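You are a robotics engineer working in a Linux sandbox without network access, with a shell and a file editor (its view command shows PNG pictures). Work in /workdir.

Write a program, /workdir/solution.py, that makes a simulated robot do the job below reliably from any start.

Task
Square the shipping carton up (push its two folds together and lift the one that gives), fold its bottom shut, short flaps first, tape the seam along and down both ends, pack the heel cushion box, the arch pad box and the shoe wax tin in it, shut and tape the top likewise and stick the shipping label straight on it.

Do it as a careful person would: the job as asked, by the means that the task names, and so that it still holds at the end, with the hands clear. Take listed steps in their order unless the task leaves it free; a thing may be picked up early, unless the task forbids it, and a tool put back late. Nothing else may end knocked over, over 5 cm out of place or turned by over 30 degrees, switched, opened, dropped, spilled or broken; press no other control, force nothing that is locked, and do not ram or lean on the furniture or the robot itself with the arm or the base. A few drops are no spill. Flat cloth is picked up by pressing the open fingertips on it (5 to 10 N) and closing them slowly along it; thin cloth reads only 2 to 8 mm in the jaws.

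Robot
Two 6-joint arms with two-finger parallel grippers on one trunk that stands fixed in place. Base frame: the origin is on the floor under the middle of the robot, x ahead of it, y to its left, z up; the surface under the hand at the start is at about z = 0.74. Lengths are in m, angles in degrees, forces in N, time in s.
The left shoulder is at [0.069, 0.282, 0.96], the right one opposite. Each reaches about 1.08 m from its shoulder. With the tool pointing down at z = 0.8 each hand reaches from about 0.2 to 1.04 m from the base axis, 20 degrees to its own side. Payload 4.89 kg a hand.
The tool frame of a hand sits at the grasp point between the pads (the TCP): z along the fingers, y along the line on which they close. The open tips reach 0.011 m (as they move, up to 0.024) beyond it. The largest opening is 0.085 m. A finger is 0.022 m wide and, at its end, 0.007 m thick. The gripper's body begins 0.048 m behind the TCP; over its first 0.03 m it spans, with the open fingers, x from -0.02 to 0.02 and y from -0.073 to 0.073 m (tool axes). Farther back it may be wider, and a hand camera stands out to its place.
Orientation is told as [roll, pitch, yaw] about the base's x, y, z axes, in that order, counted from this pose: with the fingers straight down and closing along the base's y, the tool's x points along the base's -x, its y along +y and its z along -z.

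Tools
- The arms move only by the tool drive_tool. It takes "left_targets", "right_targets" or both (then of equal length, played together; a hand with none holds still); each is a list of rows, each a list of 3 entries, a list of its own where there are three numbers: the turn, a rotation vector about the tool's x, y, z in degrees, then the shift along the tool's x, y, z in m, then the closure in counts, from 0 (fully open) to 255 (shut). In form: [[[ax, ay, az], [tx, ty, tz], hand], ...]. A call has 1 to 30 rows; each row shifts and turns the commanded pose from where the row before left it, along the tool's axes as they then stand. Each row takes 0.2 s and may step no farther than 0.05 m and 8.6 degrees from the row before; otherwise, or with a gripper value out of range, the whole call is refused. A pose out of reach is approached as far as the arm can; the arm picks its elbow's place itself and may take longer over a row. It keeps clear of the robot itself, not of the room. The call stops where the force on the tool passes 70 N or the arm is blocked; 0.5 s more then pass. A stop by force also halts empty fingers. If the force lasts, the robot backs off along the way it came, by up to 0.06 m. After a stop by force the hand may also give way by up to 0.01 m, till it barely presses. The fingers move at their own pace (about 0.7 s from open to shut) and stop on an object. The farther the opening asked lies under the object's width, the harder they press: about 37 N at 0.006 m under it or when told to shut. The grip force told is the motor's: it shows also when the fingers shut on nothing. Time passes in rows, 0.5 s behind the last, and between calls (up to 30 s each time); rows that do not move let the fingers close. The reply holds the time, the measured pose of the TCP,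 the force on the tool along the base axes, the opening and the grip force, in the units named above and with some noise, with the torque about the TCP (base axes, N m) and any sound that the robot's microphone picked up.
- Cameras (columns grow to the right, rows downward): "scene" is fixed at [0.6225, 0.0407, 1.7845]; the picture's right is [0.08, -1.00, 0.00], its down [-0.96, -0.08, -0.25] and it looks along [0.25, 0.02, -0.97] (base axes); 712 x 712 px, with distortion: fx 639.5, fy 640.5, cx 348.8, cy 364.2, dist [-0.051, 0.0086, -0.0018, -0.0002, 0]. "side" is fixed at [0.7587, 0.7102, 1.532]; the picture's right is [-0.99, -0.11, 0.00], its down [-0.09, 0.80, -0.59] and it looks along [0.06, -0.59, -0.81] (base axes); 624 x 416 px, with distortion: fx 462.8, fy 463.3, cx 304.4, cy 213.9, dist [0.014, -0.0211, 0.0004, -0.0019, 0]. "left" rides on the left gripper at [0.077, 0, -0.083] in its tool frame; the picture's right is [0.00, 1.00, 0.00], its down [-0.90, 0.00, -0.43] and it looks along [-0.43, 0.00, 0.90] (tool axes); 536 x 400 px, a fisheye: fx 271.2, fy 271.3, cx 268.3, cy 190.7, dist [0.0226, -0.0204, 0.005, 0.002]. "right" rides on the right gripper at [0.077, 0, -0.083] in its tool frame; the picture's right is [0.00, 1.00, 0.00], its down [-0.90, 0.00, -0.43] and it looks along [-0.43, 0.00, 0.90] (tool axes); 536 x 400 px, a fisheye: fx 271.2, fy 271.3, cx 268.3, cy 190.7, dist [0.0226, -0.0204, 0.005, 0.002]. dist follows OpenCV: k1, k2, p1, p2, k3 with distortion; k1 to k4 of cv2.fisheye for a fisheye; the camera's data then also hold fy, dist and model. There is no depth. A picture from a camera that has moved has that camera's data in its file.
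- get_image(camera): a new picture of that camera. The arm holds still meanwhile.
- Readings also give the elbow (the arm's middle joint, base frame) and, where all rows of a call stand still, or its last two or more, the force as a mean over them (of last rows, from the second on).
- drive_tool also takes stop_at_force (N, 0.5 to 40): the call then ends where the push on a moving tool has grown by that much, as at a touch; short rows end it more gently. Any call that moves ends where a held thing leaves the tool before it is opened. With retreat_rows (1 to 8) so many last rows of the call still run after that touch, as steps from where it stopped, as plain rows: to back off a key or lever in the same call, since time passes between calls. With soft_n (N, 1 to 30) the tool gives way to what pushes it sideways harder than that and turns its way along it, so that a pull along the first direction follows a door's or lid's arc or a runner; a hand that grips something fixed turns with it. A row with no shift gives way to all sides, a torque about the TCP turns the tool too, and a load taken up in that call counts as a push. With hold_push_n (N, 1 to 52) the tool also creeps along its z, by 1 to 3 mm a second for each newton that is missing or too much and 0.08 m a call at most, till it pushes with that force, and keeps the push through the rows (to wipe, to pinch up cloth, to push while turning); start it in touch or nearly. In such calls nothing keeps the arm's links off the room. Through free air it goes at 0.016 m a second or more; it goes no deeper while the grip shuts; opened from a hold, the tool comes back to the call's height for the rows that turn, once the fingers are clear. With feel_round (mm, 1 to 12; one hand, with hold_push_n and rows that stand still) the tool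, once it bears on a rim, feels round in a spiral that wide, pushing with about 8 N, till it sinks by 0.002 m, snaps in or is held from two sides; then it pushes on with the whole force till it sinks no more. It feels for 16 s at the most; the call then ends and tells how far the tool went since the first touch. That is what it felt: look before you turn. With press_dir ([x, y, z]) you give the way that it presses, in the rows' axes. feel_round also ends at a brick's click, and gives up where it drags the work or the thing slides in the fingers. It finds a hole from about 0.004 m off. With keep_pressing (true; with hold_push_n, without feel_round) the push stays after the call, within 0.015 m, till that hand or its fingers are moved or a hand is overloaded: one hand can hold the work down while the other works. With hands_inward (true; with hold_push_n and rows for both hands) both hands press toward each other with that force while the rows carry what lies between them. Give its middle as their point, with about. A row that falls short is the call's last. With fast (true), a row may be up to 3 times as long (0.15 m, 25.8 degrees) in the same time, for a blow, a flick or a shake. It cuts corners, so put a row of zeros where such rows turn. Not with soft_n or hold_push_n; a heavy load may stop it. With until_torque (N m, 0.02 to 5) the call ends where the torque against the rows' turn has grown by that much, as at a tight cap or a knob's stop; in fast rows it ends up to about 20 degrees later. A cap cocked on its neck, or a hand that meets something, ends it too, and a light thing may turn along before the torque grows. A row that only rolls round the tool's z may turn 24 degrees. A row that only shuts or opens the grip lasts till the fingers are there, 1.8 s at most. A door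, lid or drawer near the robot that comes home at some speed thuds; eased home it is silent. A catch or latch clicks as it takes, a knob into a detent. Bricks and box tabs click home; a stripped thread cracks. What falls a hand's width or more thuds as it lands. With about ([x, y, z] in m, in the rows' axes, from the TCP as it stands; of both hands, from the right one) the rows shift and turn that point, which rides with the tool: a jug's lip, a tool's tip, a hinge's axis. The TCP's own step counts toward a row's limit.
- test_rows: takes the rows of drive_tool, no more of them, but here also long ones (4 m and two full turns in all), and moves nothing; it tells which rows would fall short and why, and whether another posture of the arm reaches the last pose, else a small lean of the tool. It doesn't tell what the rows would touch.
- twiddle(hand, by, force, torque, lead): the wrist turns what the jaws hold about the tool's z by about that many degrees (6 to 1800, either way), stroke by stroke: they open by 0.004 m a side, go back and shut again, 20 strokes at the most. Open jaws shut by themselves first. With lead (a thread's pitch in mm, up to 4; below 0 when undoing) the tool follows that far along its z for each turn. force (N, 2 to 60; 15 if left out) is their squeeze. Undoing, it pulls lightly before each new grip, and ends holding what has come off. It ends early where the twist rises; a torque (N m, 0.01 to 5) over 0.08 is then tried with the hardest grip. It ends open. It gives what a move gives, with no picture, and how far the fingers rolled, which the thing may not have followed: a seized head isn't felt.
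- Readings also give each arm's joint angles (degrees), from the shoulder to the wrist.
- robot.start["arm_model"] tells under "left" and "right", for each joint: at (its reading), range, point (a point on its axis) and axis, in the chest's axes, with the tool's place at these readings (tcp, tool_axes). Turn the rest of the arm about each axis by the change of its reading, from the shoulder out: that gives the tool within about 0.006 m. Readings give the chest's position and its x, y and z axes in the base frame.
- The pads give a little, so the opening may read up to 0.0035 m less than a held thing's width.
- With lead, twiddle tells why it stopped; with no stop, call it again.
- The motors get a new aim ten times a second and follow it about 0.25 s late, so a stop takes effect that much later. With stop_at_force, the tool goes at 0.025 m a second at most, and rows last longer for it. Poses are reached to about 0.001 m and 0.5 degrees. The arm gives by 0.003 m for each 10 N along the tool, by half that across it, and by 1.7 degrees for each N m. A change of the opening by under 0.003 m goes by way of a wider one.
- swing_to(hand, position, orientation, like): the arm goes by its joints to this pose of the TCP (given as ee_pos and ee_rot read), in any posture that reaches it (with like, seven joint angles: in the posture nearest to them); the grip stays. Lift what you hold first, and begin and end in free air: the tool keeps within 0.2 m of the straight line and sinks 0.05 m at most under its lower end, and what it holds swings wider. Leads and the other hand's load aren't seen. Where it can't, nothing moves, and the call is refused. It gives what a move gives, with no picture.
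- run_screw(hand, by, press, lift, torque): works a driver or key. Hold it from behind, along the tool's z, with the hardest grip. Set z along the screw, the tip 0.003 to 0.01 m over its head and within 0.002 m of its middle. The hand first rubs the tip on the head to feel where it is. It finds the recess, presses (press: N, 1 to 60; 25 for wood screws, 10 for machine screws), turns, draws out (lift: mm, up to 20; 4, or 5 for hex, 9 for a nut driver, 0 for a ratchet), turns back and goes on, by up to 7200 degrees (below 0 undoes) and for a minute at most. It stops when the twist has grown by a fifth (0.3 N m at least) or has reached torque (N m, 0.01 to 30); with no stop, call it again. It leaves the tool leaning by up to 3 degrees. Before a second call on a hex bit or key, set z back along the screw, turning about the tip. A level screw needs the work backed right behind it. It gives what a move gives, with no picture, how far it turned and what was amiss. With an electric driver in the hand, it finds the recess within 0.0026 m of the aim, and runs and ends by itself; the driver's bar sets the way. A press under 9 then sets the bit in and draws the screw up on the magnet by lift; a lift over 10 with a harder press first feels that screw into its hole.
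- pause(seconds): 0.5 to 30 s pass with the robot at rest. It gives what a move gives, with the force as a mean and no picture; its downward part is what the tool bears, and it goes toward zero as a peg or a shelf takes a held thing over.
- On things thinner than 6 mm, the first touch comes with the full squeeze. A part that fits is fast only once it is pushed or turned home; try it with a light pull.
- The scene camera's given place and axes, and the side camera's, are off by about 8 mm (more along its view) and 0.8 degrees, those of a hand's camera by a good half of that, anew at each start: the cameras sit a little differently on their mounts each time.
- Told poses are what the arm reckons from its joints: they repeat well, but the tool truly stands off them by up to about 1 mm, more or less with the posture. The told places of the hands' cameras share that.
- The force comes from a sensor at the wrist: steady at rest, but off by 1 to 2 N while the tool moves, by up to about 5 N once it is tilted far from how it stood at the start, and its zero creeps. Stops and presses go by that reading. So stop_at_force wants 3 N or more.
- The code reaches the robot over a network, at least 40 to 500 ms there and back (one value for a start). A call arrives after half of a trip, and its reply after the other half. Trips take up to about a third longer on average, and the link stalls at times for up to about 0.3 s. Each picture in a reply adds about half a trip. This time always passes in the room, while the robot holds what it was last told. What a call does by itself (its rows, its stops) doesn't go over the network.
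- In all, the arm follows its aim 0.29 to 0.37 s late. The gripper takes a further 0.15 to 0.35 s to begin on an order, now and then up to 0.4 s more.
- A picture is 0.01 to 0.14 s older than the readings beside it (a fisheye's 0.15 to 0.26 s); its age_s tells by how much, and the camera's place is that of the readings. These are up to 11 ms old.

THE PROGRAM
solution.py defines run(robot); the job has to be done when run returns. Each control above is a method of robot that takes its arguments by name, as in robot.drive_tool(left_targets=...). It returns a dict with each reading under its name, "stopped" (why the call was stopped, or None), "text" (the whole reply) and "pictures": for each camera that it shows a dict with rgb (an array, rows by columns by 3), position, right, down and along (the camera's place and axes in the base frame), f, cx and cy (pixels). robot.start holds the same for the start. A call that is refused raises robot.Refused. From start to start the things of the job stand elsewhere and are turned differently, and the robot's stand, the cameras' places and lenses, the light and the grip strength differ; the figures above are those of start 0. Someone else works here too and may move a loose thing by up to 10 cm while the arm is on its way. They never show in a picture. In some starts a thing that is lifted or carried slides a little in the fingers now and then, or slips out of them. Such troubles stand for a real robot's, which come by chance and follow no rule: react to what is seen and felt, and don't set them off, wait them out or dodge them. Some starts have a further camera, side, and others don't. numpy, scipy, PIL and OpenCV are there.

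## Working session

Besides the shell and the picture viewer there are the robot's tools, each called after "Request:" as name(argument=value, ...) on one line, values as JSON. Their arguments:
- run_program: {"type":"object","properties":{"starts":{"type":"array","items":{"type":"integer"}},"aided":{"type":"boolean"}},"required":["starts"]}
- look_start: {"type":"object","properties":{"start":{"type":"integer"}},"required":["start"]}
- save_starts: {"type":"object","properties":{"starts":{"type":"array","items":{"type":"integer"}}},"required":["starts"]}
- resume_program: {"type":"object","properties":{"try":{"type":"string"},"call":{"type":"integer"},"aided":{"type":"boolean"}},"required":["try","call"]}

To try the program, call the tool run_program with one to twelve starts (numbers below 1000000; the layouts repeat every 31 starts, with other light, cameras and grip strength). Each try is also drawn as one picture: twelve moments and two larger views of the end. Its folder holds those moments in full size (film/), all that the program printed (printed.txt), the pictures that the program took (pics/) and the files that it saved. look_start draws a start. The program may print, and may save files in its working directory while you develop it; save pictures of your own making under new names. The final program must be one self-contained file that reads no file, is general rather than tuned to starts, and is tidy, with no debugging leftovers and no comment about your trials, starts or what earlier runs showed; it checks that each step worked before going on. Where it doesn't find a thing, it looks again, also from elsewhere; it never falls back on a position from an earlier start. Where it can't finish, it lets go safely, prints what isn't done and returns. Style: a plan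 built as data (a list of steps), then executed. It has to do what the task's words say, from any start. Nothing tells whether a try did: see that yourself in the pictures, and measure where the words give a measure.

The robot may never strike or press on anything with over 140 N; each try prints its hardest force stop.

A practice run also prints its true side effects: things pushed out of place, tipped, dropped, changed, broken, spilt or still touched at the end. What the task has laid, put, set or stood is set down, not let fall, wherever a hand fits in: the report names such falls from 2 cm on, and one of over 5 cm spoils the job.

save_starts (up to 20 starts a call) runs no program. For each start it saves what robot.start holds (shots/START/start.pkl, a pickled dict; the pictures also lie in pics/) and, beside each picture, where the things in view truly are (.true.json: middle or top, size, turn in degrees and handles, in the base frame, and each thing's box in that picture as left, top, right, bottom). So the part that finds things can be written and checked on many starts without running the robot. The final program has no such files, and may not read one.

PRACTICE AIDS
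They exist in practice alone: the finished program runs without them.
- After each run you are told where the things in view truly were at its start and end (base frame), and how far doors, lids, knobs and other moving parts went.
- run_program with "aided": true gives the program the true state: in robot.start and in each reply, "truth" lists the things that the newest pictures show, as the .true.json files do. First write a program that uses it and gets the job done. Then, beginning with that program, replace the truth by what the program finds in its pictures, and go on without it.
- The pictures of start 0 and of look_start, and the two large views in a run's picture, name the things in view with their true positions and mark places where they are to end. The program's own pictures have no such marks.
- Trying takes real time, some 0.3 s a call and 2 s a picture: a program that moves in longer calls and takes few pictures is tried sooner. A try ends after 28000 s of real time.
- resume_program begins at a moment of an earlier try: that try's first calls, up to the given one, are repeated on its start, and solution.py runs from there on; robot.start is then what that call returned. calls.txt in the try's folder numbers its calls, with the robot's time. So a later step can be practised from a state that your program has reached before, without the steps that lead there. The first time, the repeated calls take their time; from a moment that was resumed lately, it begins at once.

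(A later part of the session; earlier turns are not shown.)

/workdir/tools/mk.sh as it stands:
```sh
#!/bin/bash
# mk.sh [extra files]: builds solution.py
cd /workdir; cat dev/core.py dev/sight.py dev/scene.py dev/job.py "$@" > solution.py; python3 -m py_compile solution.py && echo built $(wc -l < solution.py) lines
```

```bash
cd /workdir && cat dev/core.py
```

```text
import re
from collections import Counter, defaultdict, namedtuple
from contextlib import suppress
from copy import copy
from itertools import product

import cv2
import numpy as np
from scipy.optimize import least_squares
from scipy.spatial.transform import Rotation

X, Y, Z = np.eye(3)
EYE = np.eye(3)
HANDS = ('left', 'right')
SIDE, OTHER = {'left': 1, 'right': -1}, {'left': 'right', 'right': 'left'}
TABLE = 0.74
OPEN = 0.085


class Failure(Exception):
    """A step did not work."""


def require(condition, complaint):
    if not condition:
        raise Failure(complaint)


# ---------------------------------------------------------------- geometry

def vec(*a):
    return np.array(a, float)


def unit(v):
    return np.asarray(v, float) / np.linalg.norm(v)


def cosd(a):
    return np.cos(np.radians(a))


def sind(a):
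    return np.sin(np.radians(a))


def wrap(a, period=360):
    return (a + period / 2) % period - period / 2


def rot(axis, deg):
    return Rotation.from_rotvec(unit(axis) * np.radians(deg)).as_matrix()


def turn_between(a, b):
    """Rotation vector (degrees, in a's axes) that takes a to b."""
    return np.degrees(Rotation.from_matrix(a.T @ b).as_rotvec())


def yawed(deg):
    c, s = cosd(deg), sind(deg)
    return np.array([[c, -s, 0], [s, c, 0], [0, 0, 1]])


def frame(z, x):
    z = unit(z)
    x = unit(x - z * (x @ z))
    return np.column_stack([x, np.cross(z, x), z])


DOWN = np.diag([-1., 1., -1.])


def tip_length(opening):
    """How far the fingertips reach beyond the grasp point."""
    return 0.024 - 0.057 * (1 - np.sqrt(1 - ((opening / 2 - 0.005) / 0.057) ** 2))


class Pose:
    """Place, axes and finger opening of a hand."""

    def __init__(self, p, R, o):
        self.p, self.R, self.o = np.asarray(p, float), R, o

    @staticmethod
    def tip(point, R, o=0.0):
        return Pose(point - R[:, 2] * tip_length(o), R, o)

    def __add__(self, shift):
        return Pose(self.p + shift, self.R, self.o)

    def __sub__(self, shift):
        return self + -shift

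    def opened(self, o):
        return Pose(self.p, self.R, o)

    def back(self, distance):
        return self - distance * self.R[:, 2]

    def placed(self, origin, Q):
        return Pose(origin + Q @ self.p, Q @ self.R, self.o)

    def inverse(self):
        """Origin and axes of the outer frame as seen from the hand."""
        return -self.p @ self.R, self.R.T


# -------------------------------------------------------------- kinematics

SHOULDER = vec(0.06, -0.42, 0.96)
UPPER, FORE, OFFSET, WRIST, TOOL = 0.425, 0.392, 0.134, 0.1, 0.242
LOW = vec(-100, -80, 13, -50, 14, -171)
HIGH = vec(100, 105, 155, 268, 166, 171)


def mirror(hand):
    return vec(1, -SIDE[hand] * 1., 1)


def joints(hand, pose):
    """Joint angles for a pose; out of reach, they leave their working range."""
    m = mirror(hand)
    x, z = pose.R[:, 0] * m, pose.R[:, 2] * m
    d = pose.p * m - TOOL * z - SHOULDER
    q1 = np.arctan2(d[1], d[0]) - np.arcsin(min(1, OFFSET / np.hypot(d[0], d[1])))
    a, n = vec(np.cos(q1), np.sin(q1), 0), vec(-np.sin(q1), np.cos(q1), 0)
    q5 = np.arccos(np.clip(z @ n, -1, 1))
    e = np.cross(z, n) / (np.sin(q5) + 1e-9)
    u, v = (d - WRIST * e) @ a, d[2] - WRIST * e[2]
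    q3 = np.arccos(np.clip((u * u + v * v - UPPER ** 2 - FORE ** 2) / (2 * UPPER * FORE), -1, 1))
    q2 = np.arctan2(u, v) - np.arctan2(FORE * np.sin(q3), UPPER + FORE * np.cos(q3))
    q4 = (np.degrees(q2 + q3 - np.arctan2(e @ a, e[2])) + 166) % 360 - 76
    q6 = np.arctan2(np.cross(x, e) @ z, -e @ x)
    return np.degrees([q1, q2, q3, np.radians(q4), q5, q6])


def slack(q):
    """Degrees by which the joints stay inside their working range."""
    return min((q - LOW).min(), (HIGH - q).min())


def chain(hand, q):
    """Tool place, tool axes and the arm's links (ends and radius) at these joint angles."""
    q1, q2, q3, q4, q5, q6 = np.radians(q)
    a, n = vec(np.cos(q1), np.sin(q1), 0), vec(-np.sin(q1), np.cos(q1), 0)
    elbow = SHOULDER + UPPER * (np.sin(q2) * a + np.cos(q2) * Z)
    w1 = elbow + FORE * (np.sin(q2 + q3) * a + np.cos(q2 + q3) * Z)
    phi = q2 + q3 - q4 + np.pi / 2
    e, f = np.sin(phi) * a + np.cos(phi) * Z, np.cos(phi) * a - np.sin(phi) * Z
    w = w1 + OFFSET * n + WRIST * e
    z = np.cos(q5) * n + np.sin(q5) * f
    x = -e * np.cos(q6) + (np.cos(q5) * f - np.sin(q5) * n) * -np.sin(q6)
    m = mirror(hand)
    ends = np.array([(SHOULDER + 0.138 * n, elbow + 0.138 * n), (elbow + 0.138 * n, elbow - 0.02 * n),
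                     (elbow + 0.007 * n, w1 + 0.007 * n), (w1 - 0.02 * n, w1 + OFFSET * n),
                     (w1 + OFFSET * n - 0.02 * e, w), (w - 0.02 * z, w + 0.11 * z)]) * m
    x, z = x * m, z * m
    return w * m + TOOL * z, np.column_stack([x, np.cross(z, x), z]), ends


LINK_BALLS = [(i, t, r) for i, (count, r) in enumerate(
    ((9, .06), (4, .06), (11, .046), (5, .046), (4, .044), (5, .042))) for t in np.linspace(0, 1, count)]
LINK_INDEX, LINK_SHARE, LINK_RADIUS = (np.array(c) for c in zip(*LINK_BALLS))


def balls_along(a, b, r, spacing=1.0):
    a, b = np.array(a, float), np.array(b, float)
    count = int(np.linalg.norm(b - a) / max(r * spacing, 0.008)) + 2
    return np.c_[np.linspace(a, b, count), np.full(count, r)]


def hand_balls(o, known={}):
    """The gripper and its camera as balls (x, y, z, radius) in the tool frame."""
    o = round(o, 3)
    if o not in known:
        t, k = tip_length(o), o / OPEN
        parts = [((0, 0, -0.14), (0, 0, -0.105), 0.0385), ((0, -0.02, -0.082), (0, 0.02, -0.082), 0.02),
                 ((0.084, 0, -0.098), (0.084, 0, -0.098), 0.024), ((0.03, 0, -0.125), (0.08, 0, -0.115), 0.012)]
        for s in (-1, 1):
            for x in (-0.007, 0.007):
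                knee = (x, s * (o / 2 + 0.0257), t - 0.051)
                parts += [((x, s * (o / 2 + 0.0035), t - 0.004), (x, s * (o / 2 + 0.0035), t - 0.036), 0.004),
                          ((x, s * (o / 2 + 0.007), t - 0.035), knee, 0.006),
                          (knee, (x, s * (0.0552 + 0.007 * k), -0.0635 - 0.024 * k ** 1.5), 0.007),
                          ((2 * x, s * (o / 2 + 0.0077), t - 0.0445), (2 * x, s * 0.0132, -0.0775), 0.006)]
        known[o] = np.vstack([balls_along(*part, spacing=1.5) for part in parts])
    return known[o]


def moved_balls(balls, origin, R):
    return np.c_[origin + balls[:, :3] @ R.T, balls[:, 3]]


def arm_balls(hand, q, o, load=None):
    p, R, ends = chain(hand, q)
    links = ends[LINK_INDEX, 0] + (ends[LINK_INDEX, 1] - ends[LINK_INDEX, 0]) * LINK_SHARE[:, None]
    tool = hand_balls(o) if load is None else np.vstack([hand_balls(o), load])
    return np.vstack([np.c_[links, LINK_RADIUS], moved_balls(tool, p, R)])


def ball_gap(a, b):
    square = (a[:, :3] ** 2).sum(1)[:, None] + (b[:, :3] ** 2).sum(1) - 2 * a[:, :3] @ b[:, :3].T
    return (np.sqrt(np.maximum(square, 0)) - a[:, 3:] - b[:, 3]).min()


class Blocks:
    """The boxes or cylinders that enclose some prisms, each given by the corners of its floor and its lid."""

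    def __init__(self, prisms):
        self.R = np.array([frame(high[0] - low[0], low[1] - low[0]) for low, high in prisms])
        local = [corners.reshape(-1, 3) @ R for corners, R in zip(prisms, self.R)]
        low, high = np.array([p.min(0) for p in local]), np.array([p.max(0) for p in local])
        self.middle, self.half = (low + high)[:, None] / 2, (high - low)[:, None] / 2
        self.cylinders = [i for i, corners in enumerate(prisms) if corners.shape[1] > 4]

    def gap(self, balls):
        d = np.abs(balls[:, :3] @ self.R - self.middle)
        for i in self.cylinders:
            d[i, :, 0], d[i, :, 1] = np.hypot(d[i, :, 0], d[i, :, 1]), 0
        d -= self.half
        return (np.sqrt((np.maximum(d, 0) ** 2).sum(2)) + np.minimum(d.max(2), 0) - balls[:, 3]).min()


# ------------------------------------------------------------------ motion

ROW_SHIFT, ROW_TURN, MAX_ROWS = 0.048, 8.4, 30
AXIAL_GIVE, SIDE_GIVE = 0.00035, 0.00044
JOINT_WEIGHT = vec(1.6, 1.6, 1.2, 1, 1, 0.8)
PARKED = {hand: Pose(vec(0.62, 0.42 * SIDE[hand], 1.08), DOWN, OPEN) for hand in HANDS}


def line(a, b, step=ROW_SHIFT, turn=ROW_TURN, count=None):
    """Poses from a (left out) to b."""
    spin = turn_between(a.R, b.R)
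    count = count or row_count(a, b, step, turn)
    return [Pose(a.p + (b.p - a.p) * f, a.R @ Rotation.from_rotvec(np.radians(spin * f)).as_matrix(), b.o)
            for f in np.arange(1, count + 1) / count]


def row_count(a, b, step=ROW_SHIFT, turn=ROW_TURN):
    need = max(np.linalg.norm(b.p - a.p) / step, np.linalg.norm(turn_between(a.R, b.R)) / turn)
    return max(1, int(np.ceil(need - 1e-6)))


class Rig:
    """The two arms, with a model of what stands around them."""

    def __init__(self, robot):
        self.robot = robot
        self.reading = robot.start
        self.room, self.sounds = {}, ''
        self.load = dict.fromkeys(HANDS)
        self.aim = {h: self.measured(h) for h in HANDS}
        self.random = np.random.default_rng(1)

    def measured(self, hand):
        angles = Rotation.from_euler('xyz', self.reading[hand + '_ee_rot'], degrees=True)
        return Pose(self.reading[hand + '_ee_pos'], angles.as_matrix() @ DOWN, self.opening(hand))

    def opening(self, hand):
        return float(np.clip(self.reading[hand + '_opening'], 0, OPEN))

    def force(self, hand):
        return np.array(self.reading[hand + '_contact_force'])

    def torque(self, hand):
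        return np.array(self.reading[hand + '_ft_torque'])

    def heard(self, sound):
        return re.search(r'\b%s\b' % sound, self.sounds) is not None

    def pause(self, seconds=0.5):
        self.reading = self.robot.pause(seconds=seconds)

    def settle(self, free_hands):
        """Lets the arms come to rest. A stop leaves their aim a little uncertain; a hand in free air shows it."""
        self.pause()
        for hand in free_hands:
            aim, measured = self.aim[hand], self.measured(hand)
            if row_count(aim, measured, 0.0015, 0.8) > 1:
                self.aim[hand] = measured.opened(aim.o)

    def play(self, tracks, may_stop=False, **options):
        """Drives the hands through their rows of poses; tells whether they got through unstopped."""
        length, first = max(len(t) for t in tracks.values()), 0
        while first < length:
            targets, meant, last = {}, dict(self.aim), min(first + MAX_ROWS, length)
            for hand, track in tracks.items():
                rows, at = [], self.aim[hand]
                for i in range(first, last):
                    to = track[min(i, len(track) - 1)]
                    rows.append([turn_between(at.R, to.R).round(4).tolist(), (at.R.T @ (to.p - at.p)).round(6).tolist(),
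                                 int(np.clip(round(255 * (1 - to.o / OPEN)), 0, 255))])
                    at = to
                targets[hand + '_targets'], meant[hand] = rows, at
            self.reading = self.robot.drive_tool(**targets, **options)
            self.aim.update(meant)
            self.sounds += ''.join(re.findall(r'heard:(.*)', self.reading['text']))
            stopped, short = self.reading['stopped'], 'out of reach' in self.reading['text']
            for hand in HANDS:
                if stopped or hand + ' hand out of reach' in self.reading['text']:
                    self.aim[hand] = self.measured(hand).opened(self.aim[hand].o)
            require(not short, 'a hand fell short of its aim')
            if stopped:
                row = re.search(r'row (\d+) \((left|right) hand\): the held thing left', stopped)
                if row and self.load[row[2]] is None:
                    first = min(first + int(row[1]), length - 1)
                    rest = [{h: tracks[h][min(i, len(tracks[h]) - 1)] if h in tracks else meant[h] for h in HANDS}
                            for i in range(first, length)]
                    return self.move(*rest, may_stop=may_stop, **options)
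                require(may_stop or 'stop_at_force' in options, 'a move was ' + stopped.split(';')[0])
                return False
            first = last
        return True

    def move(self, *stations, step=ROW_SHIFT, turn=ROW_TURN, dwell=0, **options):
        """Straight moves through stations, each a dict of hand: pose."""
        hands = [h for h in HANDS if any(h in s for s in stations)]
        tracks = {h: [self.aim[h]] for h in hands}
        for station in stations:
            pairs = {h: (tracks[h][-1], station.get(h, tracks[h][-1])) for h in hands}
            count = max(row_count(a, b, step, turn) for a, b in pairs.values())
            for h, (a, b) in pairs.items():
                tracks[h] += line(a, b, count=count)
        return self.play({h: t[1:] + t[-1:] * dwell for h, t in tracks.items()}, **options)

    def grip(self, **openings):
        return self.move({h: self.aim[h].opened(o) for h, o in openings.items()}, may_stop=True)

    def bear_down(self, hand, force, idle):
        """Adjusts a hand that presses downward until it does so with about this force."""
        for _ in range(3):
            missing = force - (self.force(hand) - idle)[2]
            if abs(missing) > 3:
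                self.move({hand: self.aim[hand] - Z * np.clip(missing * AXIAL_GIVE, -0.004, 0.004)}, dwell=2)

    def body(self, hand, pose=None):
        pose = pose or self.aim[hand]
        return arm_balls(hand, joints(hand, pose), pose.o, self.load[hand])

    def room_gap(self, balls, ignore=()):
        return min(blocks.gap(balls) for name, blocks in self.room.items() if name not in ignore)

    def leeway(self, stations, ignore=(), floor=-1.0):
        """The least gap at these stations; a degree that a joint has to spare counts as 2 mm."""
        least = 1.0
        for station in stations:
            for hand, pose in station.items():
                least = min(least, slack(joints(hand, pose)) * 0.002)
            if least > floor:
                bodies = [self.body(hand, pose) for hand, pose in station.items()]
                least = min(least, self.room_gap(np.vstack(bodies), ignore), ball_gap(*bodies) if len(bodies) > 1 else 1)
            if least <= floor:
                break
        return least

    def choose(self, options, stations, ignore=(), enough=0.02):
        """The first option whose stations leave enough leeway, else the one that leaves most."""
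        best, most = None, -1.0
        for option in options:
            leeway = self.leeway(stations(option), ignore, most)
            if leeway > most:
                best, most = option, leeway
            if most >= enough:
                break
        require(most > -0.002, 'there is no room for the arms')
        return best

    def travel(self, goals, margin=0.025):
        """Brings hands to their goal poses, clear of the room and of each other; an idle hand makes way if it must."""
        for hand, goal in goals.items():
            require(slack(joints(hand, goal)) > -6, 'a pose is out of reach for the %s hand' % hand)
        idle = [h for h in HANDS if h not in goals and self.load[h] is None and self.room_gap(self.body(h)) > 0.03]
        for order in (list(goals), idle + list(goals)[::-1]):
            where, tracks = dict(self.aim), {}
            for hand in order:
                other, goal = OTHER[hand], goals.get(hand, PARKED[hand])
                way = self.find_way(hand, where[hand], goal, self.body(other, where[other]), margin)
                if way is None:
                    break
                tracks[hand], where[hand] = way, goal
            else:
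                return self.play(self.interleave(tracks, margin))
        raise Failure('no clear way for the arms')

    def interleave(self, tracks, margin):
        """Lets the second hand start as early as it can without meeting the first."""
        if len(tracks) < 2:
            return tracks
        (a, first), (b, second) = tracks.items()
        balls_a, balls_b = [self.body(a, p) for p in first], [self.body(b, p) for p in second]
        least = min(margin, ball_gap(balls_a[-1], balls_b[-1]), ball_gap(self.body(a), self.body(b))) - 0.003
        for wait in range(0, len(first), 3):
            if all(ball_gap(balls_a[min(i + wait, len(first) - 1)], balls_b[min(i, len(second) - 1)]) > least
                   for i in range(max(len(second), len(first) - wait))):
                break
        else:
            wait = len(first)
        return {a: first, b: [self.aim[b]] * wait + second}

    def find_way(self, hand, start, goal, other, margin):
        """Rows of poses from start to goal, found in joint space; None if there is no way."""
        def gaps(q, o):
            balls = arm_balls(hand, q, o, self.load[hand])
            return np.array([ball_gap(balls, other)] + [blocks.gap(balls) for blocks in self.room.values()])

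        def clear(q):
            ease = min(np.abs(q - q0).max(), np.abs(q - q1).max()) * 0.002
            return all((gaps(q, o) >= np.minimum(margin, least + ease)).all() for o in openings)

        def free(a, b):
            count = int(np.abs((b - a) * JOINT_WEIGHT).max() / 2.5) + 2
            shares = np.linspace(0, 1, count)[1:]
            return all(clear(a + (b - a) * f) for f in np.r_[shares[2::4], np.delete(shares, np.s_[2::4])])

        def length(path):
            return sum(np.linalg.norm((b - a) * JOINT_WEIGHT) for a, b in zip(path, path[1:]))

        def escapes(pose):
            shifts = [Z * 0.04, Z * 0.1, Z * 0.2, Z * 0.3, -0.07 * pose.R[:, 2], -0.14 * pose.R[:, 2] + 0.05 * Z,
                      vec(-0.1, 0, 0.12), vec(-0.15, 0.1 * SIDE[hand], 0.22), vec(0, 0.1 * SIDE[hand], 0.1)]
            found = [joints(hand, pose + s) for s in shifts]
            return [joints(hand, pose)] + [q for q in found if slack(q) > 0]

        q0, q1 = joints(hand, start), joints(hand, goal)
        openings = {start.o, goal.o} if self.load[hand] is None else {self.opening(hand)}
        least = np.min([gaps(q, o) for q in (q0, q1) for o in openings], axis=0) - 0.003
        if least[0] < -0.003:
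            return None
        outs = [q for q in escapes(start) if free(q0, q)]
        ins = [q for q in escapes(goal) if free(q, q1)]
        paths = sorted(([q0, a, b, q1] for a in outs for b in ins), key=length)
        path = next((p for p in paths if free(p[1], p[2])), None)
        for _ in range(400 if path is None and outs and ins else 0):
            a, b = outs[self.random.integers(len(outs))], ins[self.random.integers(len(ins))]
            middle = (a + b) / 2 + self.random.normal(0, 1, 6) * vec(15, 15, 18, 25, 25, 30)
            if slack(middle) > 0 and clear(middle) and free(a, middle) and free(middle, b):
                path = [q0, a, middle, b, q1]
                break
        if path is None:
            return None
        rows, last = [], start
        fine = [a + (b - a) * f for a, b in zip(path, path[1:])
                for f in np.linspace(0, 1, int(np.abs((b - a) * JOINT_WEIGHT).max() / 0.7) + 2)[1:]]
        poses = [Pose(*chain(hand, q)[:2], goal.o) for q in fine[:-1]] + [goal]
        corners = [np.abs(q[None] - np.array(path[1:-1])).max(1).min() < 1e-9 for q in fine]
        for pose, following, corner in zip(poses, poses[1:], corners):
            if row_count(last, following) > 1 or (corner and row_count(last, pose, 0.01, 2) > 1):
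                rows.append(pose)
                last = pose
        return rows + line(last, goal)
```

```bash
cd /workdir && tools/mk.sh dev/dbg.py && sed -n 1,330p dev/job.py
```

```text
built 2065 lines


# -------------------------------------------------------------- hand poses

WORK_X, WORK_YAW = 0.735, 50
ACROSS = yawed(-90) @ DOWN
GUN_GRASP = Pose(vec(-0.173, 0.035, 0), frame(vec(sind(10), 0, -cosd(10)), X), 0.0)
GUN_BALLS = np.vstack([balls_along((0, 0, -0.016), (0, 0, 0.016), 0.011),
                       balls_along((-0.16, 0.035, 0), (-0.28, 0.035, 0), 0.016),
                       *(balls_along((-0.025, 0.02, k), (-0.06, 0.04, k), 0.016) for k in (-0.012, 0.012)),
                       np.c_[block(ROLL, (0.08, 0.08, 0.034), form=ROUND)[:, ::2].reshape(-1, 3), np.full(30, 0.014)]])

# The right wall's angle as the carton opens, the right hand's lean and the push of both hands in N.
OPENING_ARC = ((18, -5, 25), (25, -5, 20), (35, -5, 16), (50, -10, 11), (65, -15, 7))
BESIDE_FOLDS, LEAST_OPENING, AJAR, PAST_SQUARE = (0, -5, -7), 11, 17, 131

# Spots along a fold, from its middle, and the most that the room at each of them counts for.
FOLD_SPOTS = ((0, 0.018), (0.012, 0.007), (-0.012, 0.007), (0.024, 0.006), (-0.024, 0.006))

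# The roller's way: along the seam and over the top face in mm, and the gun's steepness.
TAPE_UP_WALL = ((-117, -31, 100), (-117, -20, 100))
TAPE_ONTO_TOP = ((-117, -5, 100), (-124, 2, 99), (-124, 9, 97), (-117, 14, 93), (-107, 15, 88), (-105, 7, 85), (-80, 6, 83))
TAPE_FIRST_HALF = ((-50, 6, 80), (-20, 6, 75))
TAPE_SECOND_HALF = ((30, 5, 55), (80, 4.5, 34), (95, 5, 8), (110, 4.5, 2))
TAPE_ROUND_EDGE = ((117, 11, 0), (127, 7, 0), (130, -2, 0), (122, -7, 0), (122, -14, 0))
TAPE_OFF_EDGE = ((126, -10, 0), (131, -10, 0), (131, -12, 0), (122, -14, 0))
TAPE_START, TAPE_END, TAPE_BASE = (-122, -44, 100), (122, -42, 0), 0.0012

# The label's pinched end as it is laid: angle and distance from its far edge, and the hand's pitch.
LABEL_ARC = ((55, 0.135, 30), (51, 0.12, 30), (45, 0.119, 28), (32, 0.12, 28), (20, 0.121, 28), (12, 0.121, 28),
             (7, 0.119, 28))
LABEL_PINCH, LABEL_EDGE = 0.016, vec(-LABEL_LENGTH / 2, 0.038, TAPE_BASE)
LABEL_PEEL = (0, 0.01), (0.001, 0.02), (0.005, 0.04), (0.012, 0.06), (0.02, 0.09), (0.02, 0.13)


def touch_pose(point, normal, R, o=0.0):
    """The fingertips just touch the plane through a point, from the side that its normal faces."""
    return Pose.tip(point + normal * (0.011 * abs(R[:, 0] @ normal) + (0.007 + o / 2) * abs(R[:, 1] @ normal)), R, o)


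def leaning(lean, camera):
    """Axes of a hand that points down, its wrist leaning toward a level vector by its length in degrees."""
    angle = np.linalg.norm(lean)
    return frame(-Z * cosd(angle) - lean * (sind(angle) / max(angle, 1e-9)), camera)


def flap_pose(hinge, out, angle, radius, R, o=0.0, away=0.0):
    """The fingertips on the outside of a flap that is folded inward by an angle."""
    along, normal = Z * cosd(angle) - out * sind(angle), out * cosd(angle) + Z * sind(angle)
    return touch_pose(hinge + along * radius + normal * (BOARD + away), normal, R, o)


def wall_pose(hand, splay, pitch, flip, raised, away):
    """Both fingertips against an end wall, as seen from the middle of the carton."""
    out = Y * SIDE[hand]
    R = frame(vec(cosd(pitch), 0, -sind(pitch)) * cosd(splay) - out * sind(splay), out * flip)
    return Pose.tip(out * (HALF_LENGTH + away) + R[:, 0] * flip * 0.011 + raised, R, 0.05)


def fold_poses(angle, lean, push, pitch=0):
    """The hands at the two folds of the lying carton, as seen from the middle of its lowest wall."""
    R = rot(X, lean) @ rot(Y, -pitch) @ ACROSS
    fold = vec(0, -LENGTH / 2 - WIDTH * cosd(angle), BOARD + WIDTH * sind(angle))
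    overlap = 0.006 * (angle > 0) + 0.026 * sind(pitch)
    return {'left': Pose.tip(vec(0, LENGTH / 2 + 0.013 - push * SIDE_GIVE, 0.0015), ACROSS, 0.052),
            'right': Pose.tip(fold - R[:, 0] * (0.013 - push * SIDE_GIVE) + R[:, 2] * overlap, R, 0.052)}


def bending_pose(angle, lean, pitch, away=0.0):
    """The right fingertips against the right wall of the lying carton."""
    along, out = vec(0, -cosd(angle), sind(angle)), vec(0, -sind(angle), -cosd(angle))
    R = rot(X, lean * ramp(angle, 90, 125)) @ rot(Y, -pitch) @ ACROSS
    tip = along * WIDTH - Y * 0.014 - Z * 0.02 if angle < 90 else along * 0.16 + out * 0.003 - R[:, 0] * 0.011
    return Pose.tip(vec(0, -LENGTH / 2 - away, 0.003) + tip, R)


def squaring_balls():
    """The room that squaring takes: the right wall with the hand beside it, and the left wall as it leans out."""
    hand = bending_pose(AJAR, 0, 15, 0.008)
    walls = [balls_along(vec(x, y, 0), vec(x, y - WIDTH * cosd(angle), WIDTH * sind(angle)), 0.002)
             for y, angle in ((-LENGTH / 2, AJAR), (LENGTH / 2 - BOARD, PAST_SQUARE)) for x in np.arange(-0.14, 0.145, 0.01)]
    return np.vstack(walls + [moved_balls(hand_balls(0), hand.p, hand.R)])


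def roller_pose(along, up, steepness):
    """The hand that holds the gun's roller at a place given in mm, as seen from the middle of the seam."""
    nose = -vec(cosd(steepness), 0, sind(steepness))
    return GUN_GRASP.placed(vec(along / 1000, 0, up / 1000 + TAPE_BASE), np.column_stack([nose, np.cross(Y, nose), Y]))


def pinch_pose(point, ahead, pitch, o=0.0):
    """One finger under a sheet and one over it."""
    return Pose.tip(point, frame(ahead * cosd(pitch) - Z * sind(pitch), np.cross(ahead, Z))).opened(o)


def laying_pose(angle, distance, pitch):
    """The hand that lays the label, as seen from the middle of the seam."""
    return pinch_pose(LABEL_EDGE + vec(cosd(angle), 0, sind(angle)) * distance, -X, pitch)


def at(origin, Q, station):
    return {hand: pose.placed(origin, Q) for hand, pose in station.items()}


# --------------------------------------------------------------------- job

class Job:
    """The steps of the job. Each one looks, acts, and checks what it did."""

    def __init__(self, robot):
        self.rig = Rig(robot)
        self.bench = Bench(self.rig)
        self.carton = self.bench.carton
        self.held = dict.fromkeys(HANDS)
        self.homes = {}

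    def survey(self):
        self.bench.survey()

    def room_at(self, balls, place):
        moved = moved_balls(balls, vec(place[0], place[1], TABLE), yawed(place[2]))
        return self.rig.room_gap(moved, ('bench', 'carton'))

    # ---- squaring up

    def spot_at_fold(self, hand, place):
        """The room that a hand finds beside a fold of the flat carton, and how far from the fold's middle."""
        pose = fold_poses(*BESIDE_FOLDS)[hand]
        balls = moved_balls(hand_balls(pose.o), pose.p + Y * WIDTH / 2, pose.R)
        balls = balls[balls[:, 2] < 0.12]
        return max((min(self.room_at(balls + (along, 0, 0, 0), place), most), along) for along, most in FOLD_SPOTS)

    def sliding_way(self):
        """Places through which the flat carton slides to where the hands have room at its folds; none if they have."""
        start = self.carton.place[:3]
        corners = block(Z * 0.004, (2 * (LONG_HINGE + FLAP), LENGTH + WIDTH + BOARD, 0))[0]
        rim = np.vstack([balls_along(a, b, 0.002) for a, b in zip(corners, np.roll(corners, 1, 0))])

        def room(place):
            gap = self.room_at(rim, place)
            return gap if gap < 0 else min(gap, *(self.spot_at_fold(hand, place)[0] for hand in HANDS))

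        def merit(place):
            return room(place) - 0.05 * abs(place[0] - 0.75) - 0.0002 * abs(place[2]) - 0.02 * abs(place[1] - 0.04)

        if 0.735 < start[0] < 0.81 and abs(start[2]) < 10 and room(start) > 0.008:
            return []
        goal = vec(*max(product(np.arange(0.75, 0.812, 0.015), start[1] + np.arange(-0.1, 0.1, 0.004), (-7, 0, 7)), key=merit))
        nudges = np.array(list(product((0, -0.004, 0.004, -0.008, 0.008), (0, -0.004, 0.004, -0.008, 0.008), [0])))
        way = [start]
        for left in range(max(4, int(abs(goal[2] - start[2]) / 3)) + 2, 1, -1):
            ahead = way[-1] + (goal - way[-1]) / left
            way.append(ahead + max(nudges, key=lambda n: min(self.room_at(rim, ahead + n), 0.008) - 0.1 * np.abs(n).sum()))
        return way[1:] + [goal]

    def make_room(self):
        """Slides the flat carton, under the fingertips, to where both folds can be reached."""
        rig, carton, way = self.rig, self.carton, self.sliding_way()

        def press(place, height, spots):
            return at(vec(place[0], place[1], TABLE + height), yawed(place[2]),
                      {h: Pose.tip(vec(-spots[1], spots[0] * SIDE[h], 0), ACROSS, 0.052) for h in HANDS})

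        if not way or carton.shear > LEAST_OPENING:
            return
        spots = rig.choose([(0.15, 0), (0.15, 0.05), (0.15, 0.09), (0.12, 0.09), (0.1, 0.1)],
                           lambda spots: [press(place, 0.1, spots) for place in (carton.place, way[-1])])
        self.bench.approach(carton, press(carton.place, 0.1, spots))
        way = self.sliding_way() or way[-1:]
        rig.move(press(carton.place, 0.025, spots))
        rig.move(*(press(place, 0.004, spots) for place in (carton.place, carton.place, *way)), step=0.01, turn=3)
        rig.move(press(way[-1], 0.02, spots), press(way[-1], 0.1, spots))
        carton.place[:3] = way[-1]
        self.bench.find(carton)
        require(not self.sliding_way() or carton.is_near(way[-1], 0.008, 3), 'the carton did not slide along')

    def open_up(self):
        """Pushes the two folds together and lifts the one that gives."""
        rig, carton = self.rig, self.carton
        along = {hand: self.spot_at_fold(hand, carton.place)[1] for hand in HANDS}

        def folds(angle, lean, push, pitch=0, shift=0.0, up=0.0):
            poses = fold_poses(angle, lean, push, pitch)
            return at(carton.front(), carton.axes(), {h: poses[h] + vec(along[h], -shift, up) for h in HANDS})

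        def room_to_square(shift):
            balls = moved_balls(squaring_balls() - (0, shift, 0, 0), carton.front(), carton.axes())
            return min(rig.room_gap(balls, ['carton', 'bench', 'order board']), 0.01)

        def arc(pitch, shift):
            return [folds(*way, pitch * ramp(way[0], 18, 50), shift * ramp(way[0], 25, 50)) for way in OPENING_ARC]

        def gives(push):
            rig.move(folds(10, -5, push), step=0.005, dwell=3)
            rig.move(*arc(pitch, shift)[:3], step=0.012)
            return (rig.force('left') - rig.force('right')) @ carton.axes()[:, 1] / 2 < 26

        if carton.shear > LEAST_OPENING:
            return
        self.bench.approach(carton, folds(*BESIDE_FOLDS, up=0.11))
        shifts = max(np.linspace(0, 0.02, 5), key=room_to_square), 0.025
        pitch, shift = rig.choose(product((0, 10, 20, 30), shifts), lambda option: arc(*option)[2:],
                                  ['carton', 'bench', 'order board', *self.bench.goods], 0.01)
        require(rig.move(folds(*BESIDE_FOLDS), stop_at_force=8), 'something is in the way')
        lifted = folds(0, -5, 11)
        lifted['right'] += carton.axes() @ vec(0, 0.001, 0.03)
        carton.opened = True
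        rig.move(folds(0, -5, 10), lifted, step=0.007)
        if not any(gives(push) for push in (32, 45)):
            rig.move(lifted, folds(0, -5, 10), folds(*BESIDE_FOLDS), step=0.012)
            raise Failure('neither fold gives')
        rig.move(*arc(pitch, shift)[3:], step=0.012)
        rig.pause(3)
        rig.move(folds(50, -10, 0, pitch, shift), folds(35, -5, -5, pitch, shift), folds(22, 0, -8, pitch, shift, 0.03), step=0.02)
        carton.place[:2] -= shift * carton.axes()[:2, 1]
        carton.place = carton.sheared(AJAR)
        self.bench.find(carton)
        require(carton.shear > LEAST_OPENING, 'the carton did not open')

    def set_square(self):
        """Holds the carton by a flap and bends its walls past square, so that they spring back to it."""
        rig, carton = self.rig, self.carton
        R = rot(Y, -55) @ DOWN

        def pin(back, up):
            return at(carton.front(), carton.axes(), {'left': touch_pose(vec(-0.124 - back, -0.026, BOARD + up), Z, R)})

        def bend(angle, slant, away=0.0, up=0.0):
            return at(carton.front() + Z * up, carton.axes(), {'right': bending_pose(angle, *slant, away)})

        start = carton.shear
        slant = rig.choose(product((0, 15, 30), (15, 25, 35)),
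                           lambda slant: [{**pin(0, 0.02), **bend(a, slant)} for a in (60, 90, 110, PAST_SQUARE)], ['carton'])
        away = rig.choose((0.008, 0.003), lambda away: [bend(start, slant, away)], ['carton'], 0.014)
        self.bench.approach(carton, {**pin(0.06, 0.04), **bend(start, slant, away, 0.07)}, margin=0.02)
        way = {**pin(0.025, 0.01), **bend(start, slant, away, 0.03)}, {**pin(0, 0.005), **bend(start, slant, away)}
        require(rig.move(*way, step=0.03, stop_at_force=12), 'something is in the way')
        rig.move(pin(0, -0.0045), step=0.005, dwell=1)
        rig.move(*(bend(angle, slant) for angle in np.linspace(start, PAST_SQUARE, 10)), step=0.035)
        rig.pause(8)
        rig.move(*(bend(angle, slant) for angle in (120, 105, 90, 75)), bend(65, slant, 0.02), step=0.035)
        rig.move({**pin(0, 0.012), **bend(65, slant, 0.03, 0.03)}, pin(0.06, 0.04))
        carton.place = carton.sheared(80)
        self.bench.find(carton)
        require(carton.shear > 72, 'the carton does not stay square')

    # ---- turning the carton

    def work_place(self):
        """The place on the bench with the most room round the standing carton."""
        probe = np.array([[0, 0, 0.04, 0], [0.05, 0, 0.04, 0]])
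        y = max(np.arange(-0.08, 0.16, 0.005),
                key=lambda y: min(self.room_at(probe, (WORK_X, y, 0)), 0.225) - 0.1 * abs(y - 0.04))
        return vec(WORK_X, y)

    def carry(self, tipped, yaw):
        """Takes the carton between both hands and sets it down at the work place, tipped and turned."""
        rig, carton = self.rig, self.carton
        tip, goal = tipped - carton.tipped, np.r_[self.work_place(), yaw]

        def way():
            corners = all_corners(carton.shape(90, *carton.place[4:])) - Z * carton.height(90, carton.tipped)
            frames = []
            for share, lift in [(0, 0)] + [(f, 0.014) for f in np.linspace(0, 1, 13)] + [(1, -0.0015)]:
                x, y, turn = carton.place[:3] + (goal - carton.place[:3]) * share
                Q = yawed(turn) @ rot(Y, tip * share)
                frames.append((vec(x, y, TABLE + lift - (corners @ Q[2]).min()), Q))
            return frames

        def hold(frame, away, grips):
            return at(*frame, {h: wall_pose(h, *grip, away) for h, grip in grips.items()})

        def stations(grips):
            return [hold(frames[0], 0.03, grips), hold(frames[-1], 0.025, grips)] + [hold(f, 0, grips) for f in frames[::2]]

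        if not tip and carton.is_near(goal, 0.035, 9):
            return
        frames, grips, raised = way(), {}, rot(Y, -tip) @ Z * 0.012 * (tipped == TOP_UP)
        options = list(product((45, 35, 55, 28, 65), (45, 55, 35, 65, 25) if tip else (60, 75, 45, 90), (1, -1), [raised]))
        for hand in HANDS:
            grips[hand] = rig.choose(options, lambda grip: stations({**grips, hand: grip}), ['carton'])
        self.bench.approach(carton, hold(frames[0], 0.03, grips))
        frames = way()
        rig.move(hold(frames[0], -0.005, grips), step=0.01, dwell=1)
        carton.elsewhere = [carton.place]
        carton.place = np.r_[goal, carton.shear if carton.bottom_shut else 90, FLAPS_OPEN if tip else carton.flaps, tipped]
        rig.move(*(hold(frame, -0.005, grips) for frame in frames[1:-1]), dwell=1)
        rig.move(hold(frames[-1], -0.005, grips), hold(frames[-1], 0.025, grips), step=0.007)
        views = self.bench.find(carton)
        require(carton.tipped == tipped and carton.is_near(goal, 0.035, 9), 'the carton did not go along')
        if tipped == BOTTOM_UP and carton.flaps.max() < 20:
            self.bench.calibrate(views)

    def keep_in_place(self):
        """Brings the carton back if it has left the work place."""
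        self.carry(self.carton.tipped, WORK_YAW)

    # ---- flaps

    def fold_short_flaps(self, angle):
        """Bends both short flaps past flat, so that they stay down."""
        rig, carton = self.rig, self.carton

        def flap(hand, pitch, angle, away=0.0):
            origin, Q = carton.top()
            out = Q[:, 0] * SIDE[hand]
            return flap_pose(origin + out * LENGTH / 2 + Z * (SHORT_HINGE - HALF_HEIGHT), out, angle, 0.06,
                             rot(Y, -pitch) @ leaning(out * 15, out), away=away)

        def flaps(angle, away=0.0):
            return {hand: flap(hand, pitch, angle, away) for hand, pitch in pitches.items()}

        self.keep_in_place()
        pitches = {h: rig.choose((15, 22, 30), lambda pitch: [{h: flap(h, pitch, a, 0.025)} for a in (0, 40, 80)], ['carton'])
                   for h in HANDS}
        self.bench.approach(carton, flaps(0, 0.025))
        rig.move(flaps(0), *(flaps(a) for a in np.linspace(15, 95, 7)))
        rig.move(flaps((95 + angle) / 2), flaps(angle), stop_at_force=15)
        rig.pause(4)
        rig.move(*(flaps(a) for a in np.linspace(100, 40, 5)), flaps(30, 0.03))
        carton.flaps[:] = SHORT_FOLDED
        self.bench.find(carton)
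        require(carton.flaps[0] > 45, 'the short flaps do not stay down')

    def fold_long_flaps(self):
        """Holds the short flaps down and folds the long ones over them."""
        rig, carton = self.rig, self.carton

        def press(height):
            R = leaning(Y * (1 + 12 * ramp(height, 0.03, 0.11)), -Y)
```

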